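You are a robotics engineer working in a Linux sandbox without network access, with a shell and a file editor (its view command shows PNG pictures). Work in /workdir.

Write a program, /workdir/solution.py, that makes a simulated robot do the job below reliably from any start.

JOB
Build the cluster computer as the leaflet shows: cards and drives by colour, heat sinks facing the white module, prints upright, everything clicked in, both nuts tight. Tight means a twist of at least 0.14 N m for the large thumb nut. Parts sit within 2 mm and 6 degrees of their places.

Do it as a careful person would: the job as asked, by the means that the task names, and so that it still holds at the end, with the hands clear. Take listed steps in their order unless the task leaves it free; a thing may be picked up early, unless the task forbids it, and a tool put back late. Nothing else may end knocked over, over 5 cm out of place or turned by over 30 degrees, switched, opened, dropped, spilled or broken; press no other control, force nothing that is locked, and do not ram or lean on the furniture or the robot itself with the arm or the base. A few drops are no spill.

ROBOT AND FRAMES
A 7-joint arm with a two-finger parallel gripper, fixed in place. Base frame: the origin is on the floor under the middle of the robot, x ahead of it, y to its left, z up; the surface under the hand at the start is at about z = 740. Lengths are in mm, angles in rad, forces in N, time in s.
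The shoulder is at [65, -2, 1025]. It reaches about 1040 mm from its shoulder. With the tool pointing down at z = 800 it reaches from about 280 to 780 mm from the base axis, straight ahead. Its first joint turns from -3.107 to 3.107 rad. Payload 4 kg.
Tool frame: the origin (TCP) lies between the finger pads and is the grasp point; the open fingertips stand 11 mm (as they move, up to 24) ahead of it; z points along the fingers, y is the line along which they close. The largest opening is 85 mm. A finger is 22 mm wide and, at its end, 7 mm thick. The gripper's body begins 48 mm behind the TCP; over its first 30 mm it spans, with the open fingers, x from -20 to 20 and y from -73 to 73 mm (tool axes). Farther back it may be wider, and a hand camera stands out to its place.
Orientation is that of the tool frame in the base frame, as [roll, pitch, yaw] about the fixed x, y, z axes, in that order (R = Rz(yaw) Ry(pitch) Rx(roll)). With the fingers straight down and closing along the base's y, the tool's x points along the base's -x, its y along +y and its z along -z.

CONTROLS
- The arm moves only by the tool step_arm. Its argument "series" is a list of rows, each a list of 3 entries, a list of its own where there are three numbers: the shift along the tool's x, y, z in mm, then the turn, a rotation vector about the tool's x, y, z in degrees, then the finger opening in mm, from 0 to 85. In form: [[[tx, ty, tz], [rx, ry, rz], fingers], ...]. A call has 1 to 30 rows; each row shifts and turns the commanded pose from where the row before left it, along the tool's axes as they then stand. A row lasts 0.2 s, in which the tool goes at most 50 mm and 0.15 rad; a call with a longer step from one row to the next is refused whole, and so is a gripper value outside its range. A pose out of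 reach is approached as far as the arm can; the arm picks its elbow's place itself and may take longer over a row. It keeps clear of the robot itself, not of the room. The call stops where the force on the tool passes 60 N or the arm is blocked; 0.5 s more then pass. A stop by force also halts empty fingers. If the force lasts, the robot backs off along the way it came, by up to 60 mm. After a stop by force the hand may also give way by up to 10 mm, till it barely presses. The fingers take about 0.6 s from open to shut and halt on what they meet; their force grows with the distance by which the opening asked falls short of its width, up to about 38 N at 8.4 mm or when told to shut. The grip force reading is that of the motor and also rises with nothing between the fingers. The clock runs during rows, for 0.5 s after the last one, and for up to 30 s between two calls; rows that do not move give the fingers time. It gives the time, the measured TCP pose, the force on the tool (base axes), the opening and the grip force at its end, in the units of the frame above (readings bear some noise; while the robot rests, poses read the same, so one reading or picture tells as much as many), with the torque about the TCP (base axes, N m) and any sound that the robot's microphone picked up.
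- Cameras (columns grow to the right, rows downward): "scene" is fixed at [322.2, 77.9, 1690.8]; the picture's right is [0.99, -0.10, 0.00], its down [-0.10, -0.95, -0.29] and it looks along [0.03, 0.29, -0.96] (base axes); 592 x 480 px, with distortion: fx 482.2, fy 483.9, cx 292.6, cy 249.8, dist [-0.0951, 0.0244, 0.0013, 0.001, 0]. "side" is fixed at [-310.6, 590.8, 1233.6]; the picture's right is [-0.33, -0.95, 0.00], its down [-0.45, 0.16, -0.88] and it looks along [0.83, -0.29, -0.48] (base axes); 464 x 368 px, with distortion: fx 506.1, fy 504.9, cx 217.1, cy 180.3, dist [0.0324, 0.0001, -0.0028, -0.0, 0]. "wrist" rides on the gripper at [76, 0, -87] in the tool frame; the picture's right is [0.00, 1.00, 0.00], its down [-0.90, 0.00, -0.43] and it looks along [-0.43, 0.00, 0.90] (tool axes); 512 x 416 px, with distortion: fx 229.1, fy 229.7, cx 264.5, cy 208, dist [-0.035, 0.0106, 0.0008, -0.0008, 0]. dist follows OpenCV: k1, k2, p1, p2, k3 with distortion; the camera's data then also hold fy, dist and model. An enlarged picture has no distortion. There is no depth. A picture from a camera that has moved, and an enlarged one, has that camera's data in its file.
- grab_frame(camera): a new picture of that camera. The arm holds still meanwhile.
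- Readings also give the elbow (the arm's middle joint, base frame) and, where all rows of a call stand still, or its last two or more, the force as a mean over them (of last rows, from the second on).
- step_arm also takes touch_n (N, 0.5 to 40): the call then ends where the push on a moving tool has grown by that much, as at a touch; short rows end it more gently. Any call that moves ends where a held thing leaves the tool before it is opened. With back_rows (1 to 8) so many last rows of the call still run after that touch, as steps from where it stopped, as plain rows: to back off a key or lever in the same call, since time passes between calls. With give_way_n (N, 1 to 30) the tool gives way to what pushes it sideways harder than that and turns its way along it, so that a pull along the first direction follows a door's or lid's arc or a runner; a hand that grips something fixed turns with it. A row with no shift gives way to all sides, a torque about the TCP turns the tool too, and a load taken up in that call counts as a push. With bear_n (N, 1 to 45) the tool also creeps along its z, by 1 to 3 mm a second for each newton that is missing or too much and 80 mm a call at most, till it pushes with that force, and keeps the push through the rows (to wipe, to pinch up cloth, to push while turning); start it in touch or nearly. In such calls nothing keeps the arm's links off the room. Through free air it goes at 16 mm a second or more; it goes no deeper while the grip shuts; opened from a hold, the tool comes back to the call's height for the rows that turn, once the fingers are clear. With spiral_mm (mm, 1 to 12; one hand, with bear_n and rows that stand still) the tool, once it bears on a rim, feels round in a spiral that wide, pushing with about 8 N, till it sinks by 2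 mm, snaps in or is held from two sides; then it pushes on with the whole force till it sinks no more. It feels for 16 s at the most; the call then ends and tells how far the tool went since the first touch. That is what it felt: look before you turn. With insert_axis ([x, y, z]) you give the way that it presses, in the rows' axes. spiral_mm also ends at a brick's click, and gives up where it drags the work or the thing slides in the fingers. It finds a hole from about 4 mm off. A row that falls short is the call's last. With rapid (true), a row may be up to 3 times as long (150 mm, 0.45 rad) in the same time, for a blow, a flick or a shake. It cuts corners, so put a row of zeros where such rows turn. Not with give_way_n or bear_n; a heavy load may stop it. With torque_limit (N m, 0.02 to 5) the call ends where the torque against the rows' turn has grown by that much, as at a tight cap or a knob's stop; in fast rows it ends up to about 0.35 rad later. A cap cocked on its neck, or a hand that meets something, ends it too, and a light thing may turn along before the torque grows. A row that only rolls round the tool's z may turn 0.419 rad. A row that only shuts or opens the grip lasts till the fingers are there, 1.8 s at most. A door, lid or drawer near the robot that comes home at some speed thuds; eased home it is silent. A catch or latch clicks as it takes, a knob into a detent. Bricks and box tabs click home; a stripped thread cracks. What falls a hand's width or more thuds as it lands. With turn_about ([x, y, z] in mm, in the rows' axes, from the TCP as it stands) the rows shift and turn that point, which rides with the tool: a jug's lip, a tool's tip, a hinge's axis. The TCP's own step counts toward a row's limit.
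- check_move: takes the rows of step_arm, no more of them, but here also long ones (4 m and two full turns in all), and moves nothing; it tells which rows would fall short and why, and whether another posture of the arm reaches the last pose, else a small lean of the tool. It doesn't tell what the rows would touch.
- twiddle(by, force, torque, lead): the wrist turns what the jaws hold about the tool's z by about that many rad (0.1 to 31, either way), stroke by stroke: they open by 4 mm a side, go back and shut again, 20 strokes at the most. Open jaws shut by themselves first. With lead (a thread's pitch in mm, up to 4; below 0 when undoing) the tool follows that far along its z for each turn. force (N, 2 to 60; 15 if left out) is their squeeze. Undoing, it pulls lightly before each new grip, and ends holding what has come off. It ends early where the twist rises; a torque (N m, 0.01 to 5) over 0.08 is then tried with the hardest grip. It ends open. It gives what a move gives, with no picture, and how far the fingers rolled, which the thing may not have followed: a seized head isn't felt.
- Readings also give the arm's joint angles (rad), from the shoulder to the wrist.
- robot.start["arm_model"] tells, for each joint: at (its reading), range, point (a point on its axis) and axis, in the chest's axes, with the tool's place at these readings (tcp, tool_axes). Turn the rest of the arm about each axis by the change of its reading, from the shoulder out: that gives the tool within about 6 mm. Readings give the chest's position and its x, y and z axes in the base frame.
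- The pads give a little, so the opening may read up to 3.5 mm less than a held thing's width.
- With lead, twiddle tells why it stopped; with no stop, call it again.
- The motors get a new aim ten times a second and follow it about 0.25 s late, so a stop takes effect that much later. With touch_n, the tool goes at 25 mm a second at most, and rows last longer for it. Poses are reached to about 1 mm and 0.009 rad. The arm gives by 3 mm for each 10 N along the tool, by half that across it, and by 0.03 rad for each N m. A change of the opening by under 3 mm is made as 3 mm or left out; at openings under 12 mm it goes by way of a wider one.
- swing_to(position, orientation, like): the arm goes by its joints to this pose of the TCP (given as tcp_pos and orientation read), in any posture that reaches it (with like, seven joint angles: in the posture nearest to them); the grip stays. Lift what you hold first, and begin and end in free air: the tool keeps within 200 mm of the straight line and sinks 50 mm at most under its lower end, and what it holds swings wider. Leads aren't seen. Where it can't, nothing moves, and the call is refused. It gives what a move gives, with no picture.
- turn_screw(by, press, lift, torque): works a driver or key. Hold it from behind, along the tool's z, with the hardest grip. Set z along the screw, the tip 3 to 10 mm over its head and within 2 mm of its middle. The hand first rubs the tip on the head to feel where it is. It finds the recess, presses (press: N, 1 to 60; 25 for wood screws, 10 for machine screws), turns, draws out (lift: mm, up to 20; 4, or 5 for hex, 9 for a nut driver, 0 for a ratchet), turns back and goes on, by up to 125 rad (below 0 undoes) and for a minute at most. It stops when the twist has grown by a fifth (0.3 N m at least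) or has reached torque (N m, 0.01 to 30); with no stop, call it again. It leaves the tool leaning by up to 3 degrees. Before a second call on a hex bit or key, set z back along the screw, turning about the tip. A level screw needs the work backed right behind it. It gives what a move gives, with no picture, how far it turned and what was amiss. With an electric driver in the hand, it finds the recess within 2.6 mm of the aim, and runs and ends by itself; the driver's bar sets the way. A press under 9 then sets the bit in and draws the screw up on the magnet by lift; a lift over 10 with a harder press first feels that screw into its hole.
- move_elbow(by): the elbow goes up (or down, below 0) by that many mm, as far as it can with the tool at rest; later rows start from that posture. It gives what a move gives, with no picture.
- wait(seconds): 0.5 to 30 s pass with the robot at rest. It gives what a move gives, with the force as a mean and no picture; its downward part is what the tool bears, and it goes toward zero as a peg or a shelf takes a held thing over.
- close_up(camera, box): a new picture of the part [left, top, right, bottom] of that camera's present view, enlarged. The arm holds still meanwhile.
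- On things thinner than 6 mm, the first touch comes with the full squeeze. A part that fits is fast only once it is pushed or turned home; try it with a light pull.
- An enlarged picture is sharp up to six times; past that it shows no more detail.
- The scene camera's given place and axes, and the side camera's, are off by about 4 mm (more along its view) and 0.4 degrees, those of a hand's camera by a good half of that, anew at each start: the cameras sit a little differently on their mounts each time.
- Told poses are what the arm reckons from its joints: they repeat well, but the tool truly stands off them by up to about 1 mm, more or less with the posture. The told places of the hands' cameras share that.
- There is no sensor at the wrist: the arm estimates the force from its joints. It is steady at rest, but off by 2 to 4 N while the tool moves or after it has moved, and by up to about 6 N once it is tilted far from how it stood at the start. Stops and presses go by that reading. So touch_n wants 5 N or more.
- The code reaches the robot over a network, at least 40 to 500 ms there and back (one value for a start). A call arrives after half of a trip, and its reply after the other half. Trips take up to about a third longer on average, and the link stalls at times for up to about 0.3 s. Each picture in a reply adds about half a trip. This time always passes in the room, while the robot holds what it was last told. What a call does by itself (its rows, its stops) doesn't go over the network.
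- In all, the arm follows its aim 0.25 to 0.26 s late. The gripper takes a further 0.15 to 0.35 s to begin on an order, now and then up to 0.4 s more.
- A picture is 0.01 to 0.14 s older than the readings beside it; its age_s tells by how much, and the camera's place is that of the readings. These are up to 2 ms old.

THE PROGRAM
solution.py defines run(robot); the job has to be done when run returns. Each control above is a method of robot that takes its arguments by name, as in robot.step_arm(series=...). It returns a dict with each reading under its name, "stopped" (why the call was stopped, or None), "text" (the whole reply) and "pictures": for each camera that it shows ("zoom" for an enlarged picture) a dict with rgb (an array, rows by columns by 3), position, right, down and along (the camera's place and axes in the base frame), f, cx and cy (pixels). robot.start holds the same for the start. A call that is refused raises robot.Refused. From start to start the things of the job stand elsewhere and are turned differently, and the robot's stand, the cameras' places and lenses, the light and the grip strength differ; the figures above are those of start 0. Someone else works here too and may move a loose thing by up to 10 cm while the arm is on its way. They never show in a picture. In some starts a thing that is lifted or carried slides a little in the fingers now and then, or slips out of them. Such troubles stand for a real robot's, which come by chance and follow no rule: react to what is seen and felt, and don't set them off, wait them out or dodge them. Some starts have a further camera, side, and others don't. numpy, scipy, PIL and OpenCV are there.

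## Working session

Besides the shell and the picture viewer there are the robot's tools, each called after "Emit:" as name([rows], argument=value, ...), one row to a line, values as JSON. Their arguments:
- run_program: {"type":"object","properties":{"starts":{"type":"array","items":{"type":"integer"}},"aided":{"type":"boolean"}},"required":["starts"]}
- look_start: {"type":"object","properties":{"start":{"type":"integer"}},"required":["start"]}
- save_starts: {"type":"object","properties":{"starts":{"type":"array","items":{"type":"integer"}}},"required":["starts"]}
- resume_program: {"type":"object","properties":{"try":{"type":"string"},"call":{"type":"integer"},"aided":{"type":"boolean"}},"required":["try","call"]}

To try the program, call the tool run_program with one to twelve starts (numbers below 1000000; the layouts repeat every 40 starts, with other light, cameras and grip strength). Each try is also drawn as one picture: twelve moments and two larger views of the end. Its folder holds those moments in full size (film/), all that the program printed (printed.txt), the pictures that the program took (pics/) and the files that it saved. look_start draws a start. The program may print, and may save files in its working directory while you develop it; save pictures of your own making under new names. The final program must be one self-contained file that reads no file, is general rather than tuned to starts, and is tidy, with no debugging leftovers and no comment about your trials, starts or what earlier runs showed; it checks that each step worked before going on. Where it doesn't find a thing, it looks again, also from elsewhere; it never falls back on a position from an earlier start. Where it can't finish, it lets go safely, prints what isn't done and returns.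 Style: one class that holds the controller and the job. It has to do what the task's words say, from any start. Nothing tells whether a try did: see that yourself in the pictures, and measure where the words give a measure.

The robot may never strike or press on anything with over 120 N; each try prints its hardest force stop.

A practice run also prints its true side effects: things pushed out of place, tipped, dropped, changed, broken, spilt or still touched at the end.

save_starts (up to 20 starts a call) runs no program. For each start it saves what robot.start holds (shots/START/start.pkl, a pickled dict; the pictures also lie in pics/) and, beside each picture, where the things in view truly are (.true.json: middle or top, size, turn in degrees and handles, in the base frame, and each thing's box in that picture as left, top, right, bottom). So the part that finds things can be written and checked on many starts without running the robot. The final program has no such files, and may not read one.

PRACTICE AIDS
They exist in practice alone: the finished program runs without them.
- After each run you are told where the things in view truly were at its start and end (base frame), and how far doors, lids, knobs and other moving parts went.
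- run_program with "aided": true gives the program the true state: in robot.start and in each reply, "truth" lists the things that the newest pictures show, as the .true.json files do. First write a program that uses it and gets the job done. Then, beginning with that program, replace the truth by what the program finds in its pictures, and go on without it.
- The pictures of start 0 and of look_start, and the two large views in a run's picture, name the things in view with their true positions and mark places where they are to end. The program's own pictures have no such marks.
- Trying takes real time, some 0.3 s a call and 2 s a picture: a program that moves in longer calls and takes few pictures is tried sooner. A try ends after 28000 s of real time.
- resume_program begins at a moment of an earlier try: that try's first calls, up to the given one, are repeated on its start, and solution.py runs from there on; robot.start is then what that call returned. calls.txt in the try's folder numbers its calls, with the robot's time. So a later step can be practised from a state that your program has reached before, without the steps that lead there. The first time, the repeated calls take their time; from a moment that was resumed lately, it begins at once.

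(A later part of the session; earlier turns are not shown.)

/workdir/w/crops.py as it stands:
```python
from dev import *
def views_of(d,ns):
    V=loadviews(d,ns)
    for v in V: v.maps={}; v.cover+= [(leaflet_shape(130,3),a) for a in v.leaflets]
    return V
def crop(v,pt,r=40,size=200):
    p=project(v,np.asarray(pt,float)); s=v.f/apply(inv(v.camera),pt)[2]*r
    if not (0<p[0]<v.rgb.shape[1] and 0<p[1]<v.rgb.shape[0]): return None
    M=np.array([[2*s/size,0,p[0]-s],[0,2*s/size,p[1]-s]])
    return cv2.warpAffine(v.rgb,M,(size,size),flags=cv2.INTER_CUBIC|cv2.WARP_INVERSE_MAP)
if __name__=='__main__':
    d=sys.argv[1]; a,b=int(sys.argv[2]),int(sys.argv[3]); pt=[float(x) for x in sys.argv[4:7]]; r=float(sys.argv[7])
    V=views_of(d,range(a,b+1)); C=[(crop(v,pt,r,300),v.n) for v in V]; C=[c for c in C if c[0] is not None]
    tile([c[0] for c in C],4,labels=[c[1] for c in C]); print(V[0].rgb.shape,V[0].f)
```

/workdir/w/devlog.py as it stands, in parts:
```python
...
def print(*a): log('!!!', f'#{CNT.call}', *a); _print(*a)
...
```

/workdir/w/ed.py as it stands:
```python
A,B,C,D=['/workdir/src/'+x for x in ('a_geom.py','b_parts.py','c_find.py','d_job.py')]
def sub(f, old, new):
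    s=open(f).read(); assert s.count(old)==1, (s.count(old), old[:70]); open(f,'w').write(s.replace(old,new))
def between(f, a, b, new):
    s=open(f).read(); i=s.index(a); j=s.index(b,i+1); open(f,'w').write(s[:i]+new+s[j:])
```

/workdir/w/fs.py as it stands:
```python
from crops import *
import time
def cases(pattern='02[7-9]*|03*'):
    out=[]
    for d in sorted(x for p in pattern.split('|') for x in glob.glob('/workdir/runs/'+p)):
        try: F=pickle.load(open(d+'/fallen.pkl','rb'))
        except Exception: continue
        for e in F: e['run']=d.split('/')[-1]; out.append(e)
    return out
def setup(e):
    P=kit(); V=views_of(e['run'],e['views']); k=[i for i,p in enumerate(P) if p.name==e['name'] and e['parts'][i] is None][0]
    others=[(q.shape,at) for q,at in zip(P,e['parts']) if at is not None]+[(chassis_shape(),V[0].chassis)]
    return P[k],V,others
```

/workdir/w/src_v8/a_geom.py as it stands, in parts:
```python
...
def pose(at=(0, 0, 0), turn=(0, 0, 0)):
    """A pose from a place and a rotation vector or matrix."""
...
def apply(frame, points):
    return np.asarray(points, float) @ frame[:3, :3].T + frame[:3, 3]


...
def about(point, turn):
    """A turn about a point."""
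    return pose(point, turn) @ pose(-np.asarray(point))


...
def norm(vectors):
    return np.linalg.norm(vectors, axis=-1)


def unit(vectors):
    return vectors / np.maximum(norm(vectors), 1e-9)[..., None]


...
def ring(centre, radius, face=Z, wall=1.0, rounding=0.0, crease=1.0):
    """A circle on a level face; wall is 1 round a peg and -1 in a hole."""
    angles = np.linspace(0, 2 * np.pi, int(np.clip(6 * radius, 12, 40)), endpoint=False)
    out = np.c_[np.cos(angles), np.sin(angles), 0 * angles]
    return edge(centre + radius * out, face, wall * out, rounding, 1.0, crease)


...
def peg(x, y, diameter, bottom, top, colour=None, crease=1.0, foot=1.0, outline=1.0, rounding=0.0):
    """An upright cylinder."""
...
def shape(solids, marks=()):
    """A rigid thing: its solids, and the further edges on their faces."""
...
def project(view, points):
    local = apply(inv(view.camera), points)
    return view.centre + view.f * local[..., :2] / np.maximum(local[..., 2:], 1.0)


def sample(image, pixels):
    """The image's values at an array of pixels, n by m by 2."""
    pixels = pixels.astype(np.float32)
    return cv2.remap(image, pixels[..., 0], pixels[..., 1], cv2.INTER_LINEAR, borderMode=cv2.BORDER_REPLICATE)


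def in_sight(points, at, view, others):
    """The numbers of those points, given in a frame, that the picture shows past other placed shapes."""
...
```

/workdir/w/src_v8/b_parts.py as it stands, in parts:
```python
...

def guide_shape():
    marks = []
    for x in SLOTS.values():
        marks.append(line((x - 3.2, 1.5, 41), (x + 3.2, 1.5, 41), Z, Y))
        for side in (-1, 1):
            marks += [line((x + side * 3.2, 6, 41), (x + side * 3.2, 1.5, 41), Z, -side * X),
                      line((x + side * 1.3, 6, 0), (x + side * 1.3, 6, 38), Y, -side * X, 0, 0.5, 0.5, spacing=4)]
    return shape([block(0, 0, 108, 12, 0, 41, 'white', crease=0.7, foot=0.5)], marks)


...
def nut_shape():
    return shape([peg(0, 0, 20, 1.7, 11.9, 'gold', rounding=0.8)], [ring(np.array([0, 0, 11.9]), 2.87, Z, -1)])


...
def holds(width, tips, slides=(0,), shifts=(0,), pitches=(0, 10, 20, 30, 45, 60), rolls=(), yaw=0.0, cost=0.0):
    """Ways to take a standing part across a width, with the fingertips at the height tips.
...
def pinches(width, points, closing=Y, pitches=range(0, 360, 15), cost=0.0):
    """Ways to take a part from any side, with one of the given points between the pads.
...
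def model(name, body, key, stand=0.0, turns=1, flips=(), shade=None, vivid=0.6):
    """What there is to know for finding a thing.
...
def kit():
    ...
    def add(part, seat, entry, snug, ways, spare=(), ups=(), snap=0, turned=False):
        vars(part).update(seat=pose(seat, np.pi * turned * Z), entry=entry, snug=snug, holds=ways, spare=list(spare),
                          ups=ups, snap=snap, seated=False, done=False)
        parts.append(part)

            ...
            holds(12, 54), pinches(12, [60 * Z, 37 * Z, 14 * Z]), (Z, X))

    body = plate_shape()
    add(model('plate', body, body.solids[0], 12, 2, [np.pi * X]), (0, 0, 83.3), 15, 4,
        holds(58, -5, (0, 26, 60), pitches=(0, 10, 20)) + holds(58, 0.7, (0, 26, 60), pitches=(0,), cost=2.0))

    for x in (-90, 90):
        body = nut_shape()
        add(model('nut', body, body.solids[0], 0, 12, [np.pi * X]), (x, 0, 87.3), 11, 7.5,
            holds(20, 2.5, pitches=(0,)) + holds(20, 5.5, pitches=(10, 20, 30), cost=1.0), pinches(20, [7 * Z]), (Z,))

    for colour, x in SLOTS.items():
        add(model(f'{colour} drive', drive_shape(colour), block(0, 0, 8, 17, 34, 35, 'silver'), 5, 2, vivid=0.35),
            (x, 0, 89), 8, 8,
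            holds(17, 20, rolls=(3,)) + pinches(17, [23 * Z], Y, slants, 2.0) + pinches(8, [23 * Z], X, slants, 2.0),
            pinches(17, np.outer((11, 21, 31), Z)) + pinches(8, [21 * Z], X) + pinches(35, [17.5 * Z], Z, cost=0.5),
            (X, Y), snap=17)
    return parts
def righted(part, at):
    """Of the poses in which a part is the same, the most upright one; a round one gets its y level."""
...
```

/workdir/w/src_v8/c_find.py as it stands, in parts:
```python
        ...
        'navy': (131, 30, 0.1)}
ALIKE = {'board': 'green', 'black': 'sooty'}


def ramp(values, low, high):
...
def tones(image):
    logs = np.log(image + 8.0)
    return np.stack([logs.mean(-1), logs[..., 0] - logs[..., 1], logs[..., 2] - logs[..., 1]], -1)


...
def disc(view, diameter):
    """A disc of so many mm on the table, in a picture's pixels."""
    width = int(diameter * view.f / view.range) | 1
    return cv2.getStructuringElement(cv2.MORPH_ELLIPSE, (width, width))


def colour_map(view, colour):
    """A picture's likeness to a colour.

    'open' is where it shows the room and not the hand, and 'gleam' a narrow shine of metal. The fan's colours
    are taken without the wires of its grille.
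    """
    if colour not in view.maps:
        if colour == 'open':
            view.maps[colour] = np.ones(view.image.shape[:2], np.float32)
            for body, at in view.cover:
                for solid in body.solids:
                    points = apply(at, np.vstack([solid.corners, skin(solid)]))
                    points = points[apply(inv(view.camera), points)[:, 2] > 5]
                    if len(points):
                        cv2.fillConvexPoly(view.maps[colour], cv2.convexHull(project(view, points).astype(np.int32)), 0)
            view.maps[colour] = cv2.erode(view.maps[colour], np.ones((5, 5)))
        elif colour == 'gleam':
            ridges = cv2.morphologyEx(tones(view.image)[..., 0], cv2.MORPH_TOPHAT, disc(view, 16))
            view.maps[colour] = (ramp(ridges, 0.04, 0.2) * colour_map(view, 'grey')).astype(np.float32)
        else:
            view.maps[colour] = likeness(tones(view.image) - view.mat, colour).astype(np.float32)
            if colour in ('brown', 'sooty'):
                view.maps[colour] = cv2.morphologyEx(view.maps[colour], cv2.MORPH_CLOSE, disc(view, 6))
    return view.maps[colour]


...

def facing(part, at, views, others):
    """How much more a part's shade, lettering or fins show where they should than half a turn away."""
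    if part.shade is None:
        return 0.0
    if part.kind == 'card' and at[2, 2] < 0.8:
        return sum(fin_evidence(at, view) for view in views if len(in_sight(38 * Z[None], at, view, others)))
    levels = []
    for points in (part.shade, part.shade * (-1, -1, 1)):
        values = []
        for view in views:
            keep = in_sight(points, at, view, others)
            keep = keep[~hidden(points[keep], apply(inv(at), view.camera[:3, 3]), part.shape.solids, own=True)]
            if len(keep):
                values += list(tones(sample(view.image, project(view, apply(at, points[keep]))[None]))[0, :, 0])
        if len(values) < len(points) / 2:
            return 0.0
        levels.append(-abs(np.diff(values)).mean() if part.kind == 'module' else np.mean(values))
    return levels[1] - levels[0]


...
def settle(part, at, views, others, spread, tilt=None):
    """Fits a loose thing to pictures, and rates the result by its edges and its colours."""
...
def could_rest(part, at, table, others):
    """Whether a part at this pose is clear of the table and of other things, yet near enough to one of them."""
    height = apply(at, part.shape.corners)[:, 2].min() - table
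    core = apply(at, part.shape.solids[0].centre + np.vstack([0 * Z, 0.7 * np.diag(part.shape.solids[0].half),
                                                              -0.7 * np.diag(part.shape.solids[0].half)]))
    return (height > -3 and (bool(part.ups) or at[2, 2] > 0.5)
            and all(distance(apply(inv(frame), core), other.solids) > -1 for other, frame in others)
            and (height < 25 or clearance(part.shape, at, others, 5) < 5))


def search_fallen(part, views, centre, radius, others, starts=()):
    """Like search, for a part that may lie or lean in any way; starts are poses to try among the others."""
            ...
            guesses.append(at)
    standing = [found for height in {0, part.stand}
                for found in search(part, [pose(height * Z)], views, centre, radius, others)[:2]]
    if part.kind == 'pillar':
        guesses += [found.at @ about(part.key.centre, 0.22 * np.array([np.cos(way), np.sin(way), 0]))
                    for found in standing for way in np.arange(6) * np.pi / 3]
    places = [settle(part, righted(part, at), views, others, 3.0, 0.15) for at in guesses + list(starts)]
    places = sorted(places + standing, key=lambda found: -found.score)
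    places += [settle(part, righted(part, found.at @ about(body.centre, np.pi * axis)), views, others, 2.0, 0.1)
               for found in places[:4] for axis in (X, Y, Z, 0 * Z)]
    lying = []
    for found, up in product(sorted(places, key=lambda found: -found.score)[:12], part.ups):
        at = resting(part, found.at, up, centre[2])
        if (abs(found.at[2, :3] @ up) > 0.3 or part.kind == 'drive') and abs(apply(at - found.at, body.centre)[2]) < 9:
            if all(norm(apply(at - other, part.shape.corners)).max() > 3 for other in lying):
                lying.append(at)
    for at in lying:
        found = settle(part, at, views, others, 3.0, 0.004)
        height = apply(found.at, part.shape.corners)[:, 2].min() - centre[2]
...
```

```bash
cd /workdir/w && python - <<'E'
from ed import *
# --- nut
sub(B,"""    return shape([peg(0, 0, 20, 1.7, 11.9, 'gold', rounding=0.8)], [ring(np.array([0, 0, 11.9]), 2.87, Z, -1)])""",
"""    return shape([peg(0, 0, 20, 2.2, 11.9, 'gold', rounding=0.8), peg(0, 0, 12, 0, 2.2)],
                 [ring(11.9 * Z, 2.87, Z, -1), ring(0 * Z, 2.87, -Z, -1)])""")
sub(B,"""        add(model('nut', body, body.solids[0], 0, 12, [np.pi * X]), (x, 0, 87.3), 11, 7.5,
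            holds(20, 2.5, pitches=(0,)) + holds(20, 5.5, pitches=(10, 20, 30), cost=1.0), pinches(20, [7 * Z]), (Z,))""",
"""        add(model('nut', body, body.solids[0], 0, 12), (x, 0, 87.3), 11, 7.5,
            holds(20, 2.5, pitches=(0,)) + holds(20, 5.5, pitches=(10, 20, 30), cost=1.0)
            + holds(20, 3.5, (4, 8), pitches=(0, 10), cost=1.5) + pinches(20, [7 * Z], Y, slants, 2.0),
            pinches(20, [7 * Z]) + pinches(20, [7 * Z], X) + pinches(12, [6 * Z], Z, cost=1.0), (Z, X, -Z))""")
sub(C,"""    'open' is where it shows the room and not the hand, and 'gleam' a narrow shine of metal. The fan's colours
    are taken without the wires of its grille.""","""    'open' is where it shows the room and not the hand, and 'gleam' a narrow shine of metal. The fan's colours
    are taken without the wires of its grille, and a nut's without the stripes of its rim.""")
sub(C,"""            if colour in ('brown', 'sooty'):
                view.maps[colour] = cv2.morphologyEx(view.maps[colour], cv2.MORPH_CLOSE, disc(view, 6))""",
"""            if colour in GAPS:
                view.maps[colour] = cv2.morphologyEx(view.maps[colour], cv2.MORPH_CLOSE, disc(view, GAPS[colour]))""")
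sub(C,"""ALIKE = {'board': 'green', 'black': 'sooty'}
""","""ALIKE = {'board': 'green', 'black': 'sooty'}
GAPS = {'brown': 6, 'sooty': 6, 'gold': 4}
""")
sub(C,"""    places += [settle(part, righted(part, found.at @ about(body.centre, np.pi * axis)), views, others, 2.0, 0.1)
               for found in places[:4] for axis in (X, Y, Z, 0 * Z)]
""","""    guesses = [found.at @ about(body.centre, np.pi * axis) for found in places[:4] for axis in (X, Y, Z, 0 * Z)]
    if part.kind == 'nut':
        guesses += [pose(apply(found.at, body.centre), yaw * Z) @ pose(turn=np.pi / 2 * Y) @ pose(-body.centre)
                    for found in places[:3] for yaw in np.arange(16) * np.pi / 8]
    places += [settle(part, righted(part, at), views, others, 2.0, 0.1) for at in guesses]
""")
sub(C,"(bool(part.ups) or at[2, 2] > 0.5)","(bool(part.spare) or at[2, 2] > 0.5)")
# --- guide
sub(B,"""def guide_shape():
    marks = []
""","""def guide_shape():
    marks = [ring(x * X, 2.2, -Z, -1) for x in (-26, 26)]
""")
E
cat > tn2.py <<'E'
from fs import *
C=[e for e in cases('02[7-9]*|03*') if e['name']=='nut']
for i,e in enumerate(C):
    if len(sys.argv)>1 and i not in eval(sys.argv[1]): continue
    p,V,others=setup(e); t0=time.time()
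    R=search_fallen(p,V,e['centre'],e['radius'],others,[]); S=[]
    for f in R:
        if all(norm(apply(f.at,p.shape.middle)-apply(g.at,p.shape.middle))>8 or f.at[:3,2]@g.at[:3,2]<0.9 for g in S): S.append(f)
    print(i,e['run'][-4:],e['views'][0],f"r{e['radius']:.0f}",' | '.join(f'{f.score:.2f} ({f.support:.2f}/{f.match:.2f}) {apply(f.at,p.shape.middle).round()} {f.at[:3,2].round(1)}' for f in S[:3]),f'{time.time()-t0:.0f}s',flush=True)
E
OMP_NUM_THREADS=1 python tn2.py 'range(0,13)' & OMP_NUM_THREADS=1 python tn2.py 'range(33,44)' > /tmp/b.txt; wait; cat /tmp/b.txt
```

```text
0 1026 364 r220 0.68 (0.68/0.99) [262. 483. 759.] [-0.6 -0.8 -0.1] | 0.63 (0.63/0.98) [261. 481. 759.] [0.6 0.8 0. ] | 0.61 (0.62/0.83) [260. 480. 760.] [ 0.7 -0.7  0.1] 13s
1 1026 373 r31 0.81 (0.81/0.99) [262. 482. 759.] [-0.6 -0.8 -0. ] | 0.70 (0.70/0.98) [260. 481. 759.] [0.6 0.8 0. ] | 0.64 (0.66/0.83) [259. 480. 759.] [ 0.7 -0.7  0. ] 12s
2 1026 379 r31 0.26 (0.26/0.69) [119. 563. 822.] [-0.  0.  1.] | 0.24 (0.26/0.78) [120. 564. 824.] [ 0.2 -0.1 -1. ] | 0.04 (0.39/0.09) [129. 559. 757.] [0.1 0.8 0.6] 11s
3 1026 386 r31 0.25 (0.25/0.77) [117. 561. 821.] [0.  0.3 1. ] | 0.24 (0.25/0.85) [118. 563. 825.] [ 0.1 -0.2 -1. ] | 0.01 (0.47/0.02) [132. 571. 796.] [ 0.6 -0.2 -0.8] 8s
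4 1026 412 r220 0.70 (0.70/0.99) [261. 483. 759.] [-0.6 -0.8  0. ] | 0.64 (0.64/0.96) [261. 480. 757.] [ 0.6  0.8 -0.1] | 0.64 (0.64/0.95) [ 38. 640. 766.] [-0.   0.4  0.9] 9s
5 1026 421 r31 0.46 (0.46/0.97) [ 17. 645. 743.] [-0.  0.  1.] | 0.42 (0.39/0.96) [ 17. 646. 750.] [ 0.7 -0.7 -0. ] | 0.41 (0.38/0.97) [ 17. 646. 746.] [ 0. -0. -1.] 7s
6 1026 428 r31 0.81 (0.81/0.99) [262. 482. 759.] [-0.6 -0.8 -0. ] | 0.71 (0.71/0.98) [261. 481. 759.] [0.6 0.8 0. ] | 0.66 (0.66/0.85) [260. 482. 759.] [ 0.3 -0.9 -0. ] 8s
7 1026 434 r31 0.28 (0.28/0.79) [117. 562. 821.] [-0.1  0.   1. ] | 0.22 (0.23/0.81) [133. 578. 826.] [-0.4 -0.6 -0.7] | 0.02 (0.40/0.03) [133. 573. 799.] [ 0.3 -0.5  0.8] 6s
8 1026 443 r220 0.69 (0.69/0.99) [261. 483. 759.] [-0.6 -0.8  0. ] | 0.62 (0.62/0.99) [260. 480. 758.] [ 0.6  0.8 -0. ] | 0.62 (0.62/0.70) [261. 482. 753.] [ 0.2 -0.4  0.9] 7s
9 1026 452 r31 0.45 (0.42/0.99) [ 17. 644. 746.] [0. 0. 1.] | 0.44 (0.41/0.95) [ 19. 644. 750.] [-0.7  0.7 -0. ] | 0.43 (0.40/0.96) [ 17. 646. 750.] [ 0.6 -0.8 -0. ] 7s
10 1026 459 r31 0.82 (0.82/0.99) [261. 482. 759.] [-0.6 -0.8 -0. ] | 0.71 (0.71/0.99) [260. 481. 759.] [0.6 0.8 0. ] | 0.65 (0.66/0.84) [259. 481. 759.] [ 0.7 -0.7 -0. ] 8s
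11 1026 465 r31 0.05 (0.42/0.10) [132. 563. 757.] [ 0.6  0.1 -0.8] | 0.00 (0.20/0.00) [102. 579. 751.] [-0.  -0.1 -1. ] | 0.00 (0.00/0.00) [ 99. 584. 747.] [-0.1  0.1  1. ] 6s
12 1026 474 r220 0.70 (0.70/0.98) [261. 483. 760.] [-0.6 -0.8  0. ] | 0.63 (0.63/0.99) [ 31. 642. 761.] [ 0.7 -0.7  0.1] | 0.63 (0.63/0.97) [ 32. 641. 760.] [0.  0.5 0.9] 8s
33 t429 480 r31 0.85 (0.79/0.98) [506. 136. 750.] [ 0.2  1.  -0. ] | 0.67 (0.67/0.92) [499. 108. 814.] [-0.7 -0.7 -0. ] | 0.64 (0.60/0.98) [507. 138. 750.] [-0.2 -1.   0. ] 10s
34 t429 486 r31 0.46 (0.44/0.81) [579. 344. 750.] [0.9 0.4 0. ] | 0.41 (0.41/0.82) [581. 344. 745.] [-0.3 -0.1  1. ] | 0.41 (0.41/0.87) [580. 343. 744.] [ 0. -0. -1.] 10s
35 t429 493 r31 0.34 (0.34/0.73) [486.  36. 842.] [ 0.5 -0.2  0.8] | 0.33 (0.41/0.67) [488.  37. 844.] [-0.1 -1.   0.1] | 0.32 (0.32/0.59) [464.  33. 838.] [0.2 0.  1. ] 12s
36 t429 500 r31 0.45 (0.45/0.92) [459.  34. 754.] [-0.1  0.5 -0.9] | 0.32 (0.32/0.65) [489.  35. 844.] [-0.   0.5  0.9] | 0.31 (0.42/0.64) [489.  36. 845.] [-0.1 -1.   0.1] 9s
37 t429 508 r220 0.66 (0.61/0.97) [506. 137. 750.] [0.2 1.  0. ] | 0.62 (0.58/0.97) [506. 138. 750.] [-0.2 -1.   0. ] | 0.59 (0.55/0.74) [507. 138. 746.] [-0.  0.  1.] 11s
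38 t429 517 r31 0.87 (0.81/0.98) [506. 137. 750.] [ 0.2  1.  -0. ] | 0.65 (0.60/0.98) [506. 138. 750.] [-0.2 -1.   0. ] | 0.63 (0.61/0.81) [507. 135. 750.] [ 0.9 -0.3  0. ] 8s
39 t429 523 r31 0.45 (0.43/0.83) [579. 344. 750.] [ 0.9  0.4 -0. ] | 0.45 (0.45/0.84) [581. 343. 747.] [-0.4  0.9  0. ] | 0.44 (0.46/0.82) [581. 345. 747.] [ 0.4 -0.9  0. ] 7s
40 t429 530 r31 0.54 (0.54/0.92) [461.  42. 848.] [-0.   1.  -0.1] | 0.54 (0.54/0.90) [461.  42. 845.] [ 0.4 -0.9  0. ] | 0.52 (0.52/0.91) [461.  42. 847.] [-0.4 -0.9  0.1] 6s
41 t429 537 r31 0.36 (0.36/0.61) [490.  34. 843.] [-0.3  0.1  1. ] | 0.32 (0.32/0.64) [489.  34. 843.] [0.3 0.  1. ] | 0.31 (0.31/0.64) [465.  33. 839.] [-0.1  0.   1. ] 8s
42 t429 545 r220 0.71 (0.66/0.98) [506. 137. 750.] [ 0.3  1.  -0. ] | 0.67 (0.67/0.95) [506. 138. 750.] [-0.2 -1.   0.1] | 0.62 (0.62/0.71) [507. 138. 747.] [-0.5  0.   0.8] 9s
43 t429 554 r31 0.86 (0.80/0.98) [506. 137. 750.] [0.2 1.  0. ] | 0.68 (0.68/0.92) [500. 108. 812.] [-0. -1. -0.] | 0.65 (0.60/0.98) [506. 138. 750.] [-0.2 -1.   0. ] 8s
```

```bash
cd /workdir/w && python - <<'E'
from ed import *
sub(C,'''def facing(part, at, views, others):''','''def hole_evidence(at, view, others):
    """Over zero where a guide shows two pin holes just if its underside faces the camera; zero where it can't tell."""
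    eye = apply(inv(at), view.camera[:3, 3])
    height = 41.0 * (eye[2] > 20)
    slant = unit(eye - height * Z)[2] * (1 if height else -1)
    points = np.array([[(x + step, y, height) for y in (-1, 0, 1)] for x in (-26, 26) for step in (-6, 0, 6)])
    if slant < 0.15 or len(in_sight(points.reshape(-1, 3), at, view, others)) < points.size / 3:
        return 0.0
    levels = tones(sample(view.image, project(view, apply(at, points))))[..., 0].mean(1).reshape(2, 3)
    darkness = np.clip((levels[:, ::2].min(1) - levels[:, 1]).mean(), 0, 0.12)
    return slant * (0.06 - darkness if height else darkness - 0.06)


def facing(part, at, views, others):''')
E
cat > th.py <<'E'
from fs import *
C=[e for e in cases('02[7-9]*|03*') if e['name']=='guide' and e['best'] is not None and e['starts']]
for i,e in enumerate(C):
    p,V,others=setup(e); at=e['best']; out=[]
    for v in V:
        eye = apply(inv(at), v.camera[:3, 3]); height = 41.0 * (eye[2] > 20); slant = unit(eye - height * Z)[2] * (1 if height else -1)
        points = np.array([[(x + step, y, height) for y in (-1, 0, 1)] for x in (-26, 26) for step in (-6, 0, 6)])
        levels = tones(sample(v.image, project(v, apply(at, points))))[..., 0].mean(1).reshape(2, 3)
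        out.append(f"{'top' if height else 'bot'} s{slant:.2f} {(levels[:, ::2].min(1) - levels[:, 1])} {hole_evidence(at,v,others):.3f}")
    print(i,e['run'][-4:],e['views'][0],at[2,:3].round(1),e['true'][:1],' | '.join(out))
E
python th.py
```

```text
0 rt15 113 [-0.  -1.   0.3] [([543.0, 239.0, 752.0], 73, -10.0)] top s0.61 [-0.03 -0.02] 0.036 | top s-0.05 [-0.08 -0.03] 0.000 | top s0.00 [-0.05 -0.02] 0.000
1 rt15 155 [-0.  -1.   0.3] [([516.0, 247.0, 751.0], 75, 1.0)] top s0.58 [-0.   -0.07] 0.035 | top s-0.04 [-0.11 -0.  ] 0.000 | bot s-0.07 [-0.03 -0.04] 0.000
2 rt15 174 [-1. -0. -0.] [([631.0, -109.0, 794.0], 90, -68.0)] top s0.31 [-0.01 -0.04] 0.019 | bot s0.22 [0.22 0.07] 0.013 | bot s0.07 [ 0.02 -0.07] 0.000
3 1002 108 [0. 0. 1.] [([247.0, 845.0, 760.0], 0, -115.0)] top s0.76 [-0.03 -0.03] 0.046 | top s1.00 [-0.01 -0.03] 0.060 | top s0.77 [-0.07 -0.01] 0.046
4 1002 127 [0.  0.1 1. ] [([247.0, 845.0, 760.0], 0, -115.0)] top s0.61 [0.29 0.01] -0.036 | top s0.95 [-0.02 -0.01] 0.057 | top s0.72 [ 0.02 -0.37] 0.043
5 1002 134 [-0.2  0.7 -0.7] [([247.0, 845.0, 760.0], 0, -115.0)] bot s-0.03 [-0.03 -0.05] 0.000 | bot s0.31 [-0.54 -0.01] -0.019 | top s0.12 [ 0.01 -0.04] 0.000
6 1002 141 [-0. -1. -0.] [([247.0, 845.0, 760.0], 0, -115.0)] top s0.57 [-0.    0.01] 0.032 | top s0.10 [-0.03 -0.06] 0.000 | top s0.03 [ 0.01 -0.  ] 0.000
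7 1002 148 [ 0. -0.  1.] [([247.0, 845.0, 760.0], 0, -115.0)] top s0.50 [0.23 0.01] 0.000 | top s0.90 [-0.    0.18] -0.025 | top s0.57 [-0.51 -0.01] 0.034
8 1002 172 [ 0. -0.  1.] [([247.0, 845.0, 760.0], 0, -115.0)] top s0.74 [-0.02 -0.45] 0.044 | top s1.00 [-0.01 -0.48] 0.060 | top s0.74 [-0.04 -0.41] 0.044
9 1002 178 [-0.  -1.  -0.2] [([247.0, 845.0, 760.0], 0, -115.0)] bot s0.20 [0.01 0.  ] -0.011 | bot s0.21 [ 0.04 -0.03] -0.011 | top s0.18 [-0.03  0.01] 0.011
10 1002 185 [ 0.1 -1.  -0. ] [([247.0, 845.0, 760.0], 0, -115.0)] bot s0.05 [-0.02 -0.02] 0.000 | bot s-0.01 [-0.51  0.  ] 0.000 | top s0.42 [-0.   -0.35] 0.025
11 1002 192 [ 0. -0.  1.] [([247.0, 845.0, 760.0], 0, -115.0)] top s0.82 [-0.01 -0.41] 0.049 | top s0.96 [-1.38 -0.41] 0.000 | top s0.63 [ 0.   -0.72] 0.000
12 1002 219 [0. 0. 1.] [([247.0, 845.0, 760.0], 0, -115.0)] top s0.76 [-0.02 -0.02] 0.046 | top s1.00 [-0.01 -0.  ] 0.060 | top s0.77 [-0.06  0.  ] 0.046
13 1021 220 [-0. -1. -0.] [([749.0, 326.0, 746.0], 90, 116.0)] top s0.21 [ 0.07 -0.08] 0.012 | bot s0.14 [-0.04 -0.01] 0.000 | top s0.19 [-0.1  -0.08] 0.012
14 1021 255 [-0. -1. -0.] [([749.0, 326.0, 746.0], 90, 116.0)] top s0.21 [0.13 0.02] -0.002 | bot s0.14 [-0.01 -0.  ] 0.000 | top s0.19 [ 0.01 -0.06] 0.012
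15 1021 272 [-0. -1. -0.] [([749.0, 326.0, 746.0], 90, 116.0)] top s0.21 [ 0.07 -0.02] 0.008 | bot s0.16 [ 0.01 -0.01] -0.009 | top s0.20 [-0.06 -0.02] 0.012
16 1021 289 [-0. -1. -0.] [([749.0, 326.0, 746.0], 90, 116.0)] top s0.21 [ 0.1  -0.03] 0.005 | bot s0.16 [-0.05 -0.03] -0.009 | top s0.20 [0.08 0.09] -0.006
17 1021 306 [-0. -1. -0.] [([749.0, 326.0, 746.0], 90, 116.0)] top s0.21 [ 0.07 -0.08] 0.012 | bot s0.15 [ 0.05 -0.05] -0.009 | top s0.20 [-0.    0.01] 0.011
18 1021 323 [-0. -1. -0.] [([749.0, 326.0, 746.0], 90, 116.0)] top s0.20 [ 0.06 -0.06] 0.012 | bot s0.14 [-0.05 -0.03] 0.000 | top s0.20 [0.06 0.12] -0.006
19 1030 201 [-0. -1. -0.] [([605.0, 244.0, 746.0], 90, 59.0)] bot s0.13 [-0.05 -0.06] 0.000 | bot s0.15 [ 0.02 -0.12] 0.000 | top s0.34 [-0.03  0.  ] 0.020
20 1030 238 [ 1. -0. -0.] [([620.0, -152.0, 794.0], 90, 133.0)] bot s0.31 [0.04 0.17] 0.013 | top s0.21 [-0.03 -0.  ] 0.013 | top s0.06 [-0.06 -0.04] 0.000
21 1030 256 [-1. -0.  0.] [([620.0, -152.0, 794.0], 90, -91.0)] bot s0.10 [ 0.01 -0.02] 0.000 | top s0.34 [0.46 0.29] -0.020 | bot s0.08 [-0.   -0.03] 0.000
22 1030 274 [-1.  0. -0.] [([652.0, -17.0, 794.0], 90, -168.0)] top s0.30 [0.31 0.1 ] -0.018 | top s-0.08 [0.07 0.05] 0.000 | bot s0.30 [-0.01 -0.04] -0.018
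23 1030 315 [-1.  0. -0.] [([653.0, -17.0, 794.0], 90, -152.0)] top s0.30 [0.37 0.06] -0.018 | bot s-0.08 [-0.12 -0.13] 0.000 | bot s0.30 [-0.01 -0.03] -0.018
24 1030 368 [-1.  0.  0.] [([653.0, -25.0, 794.0], 90, 159.0)] top s0.28 [0.32 0.03] -0.017 | bot s-0.05 [-0.16 -0.07] 0.000 | bot s0.32 [-0.01 -0.03] -0.019
```

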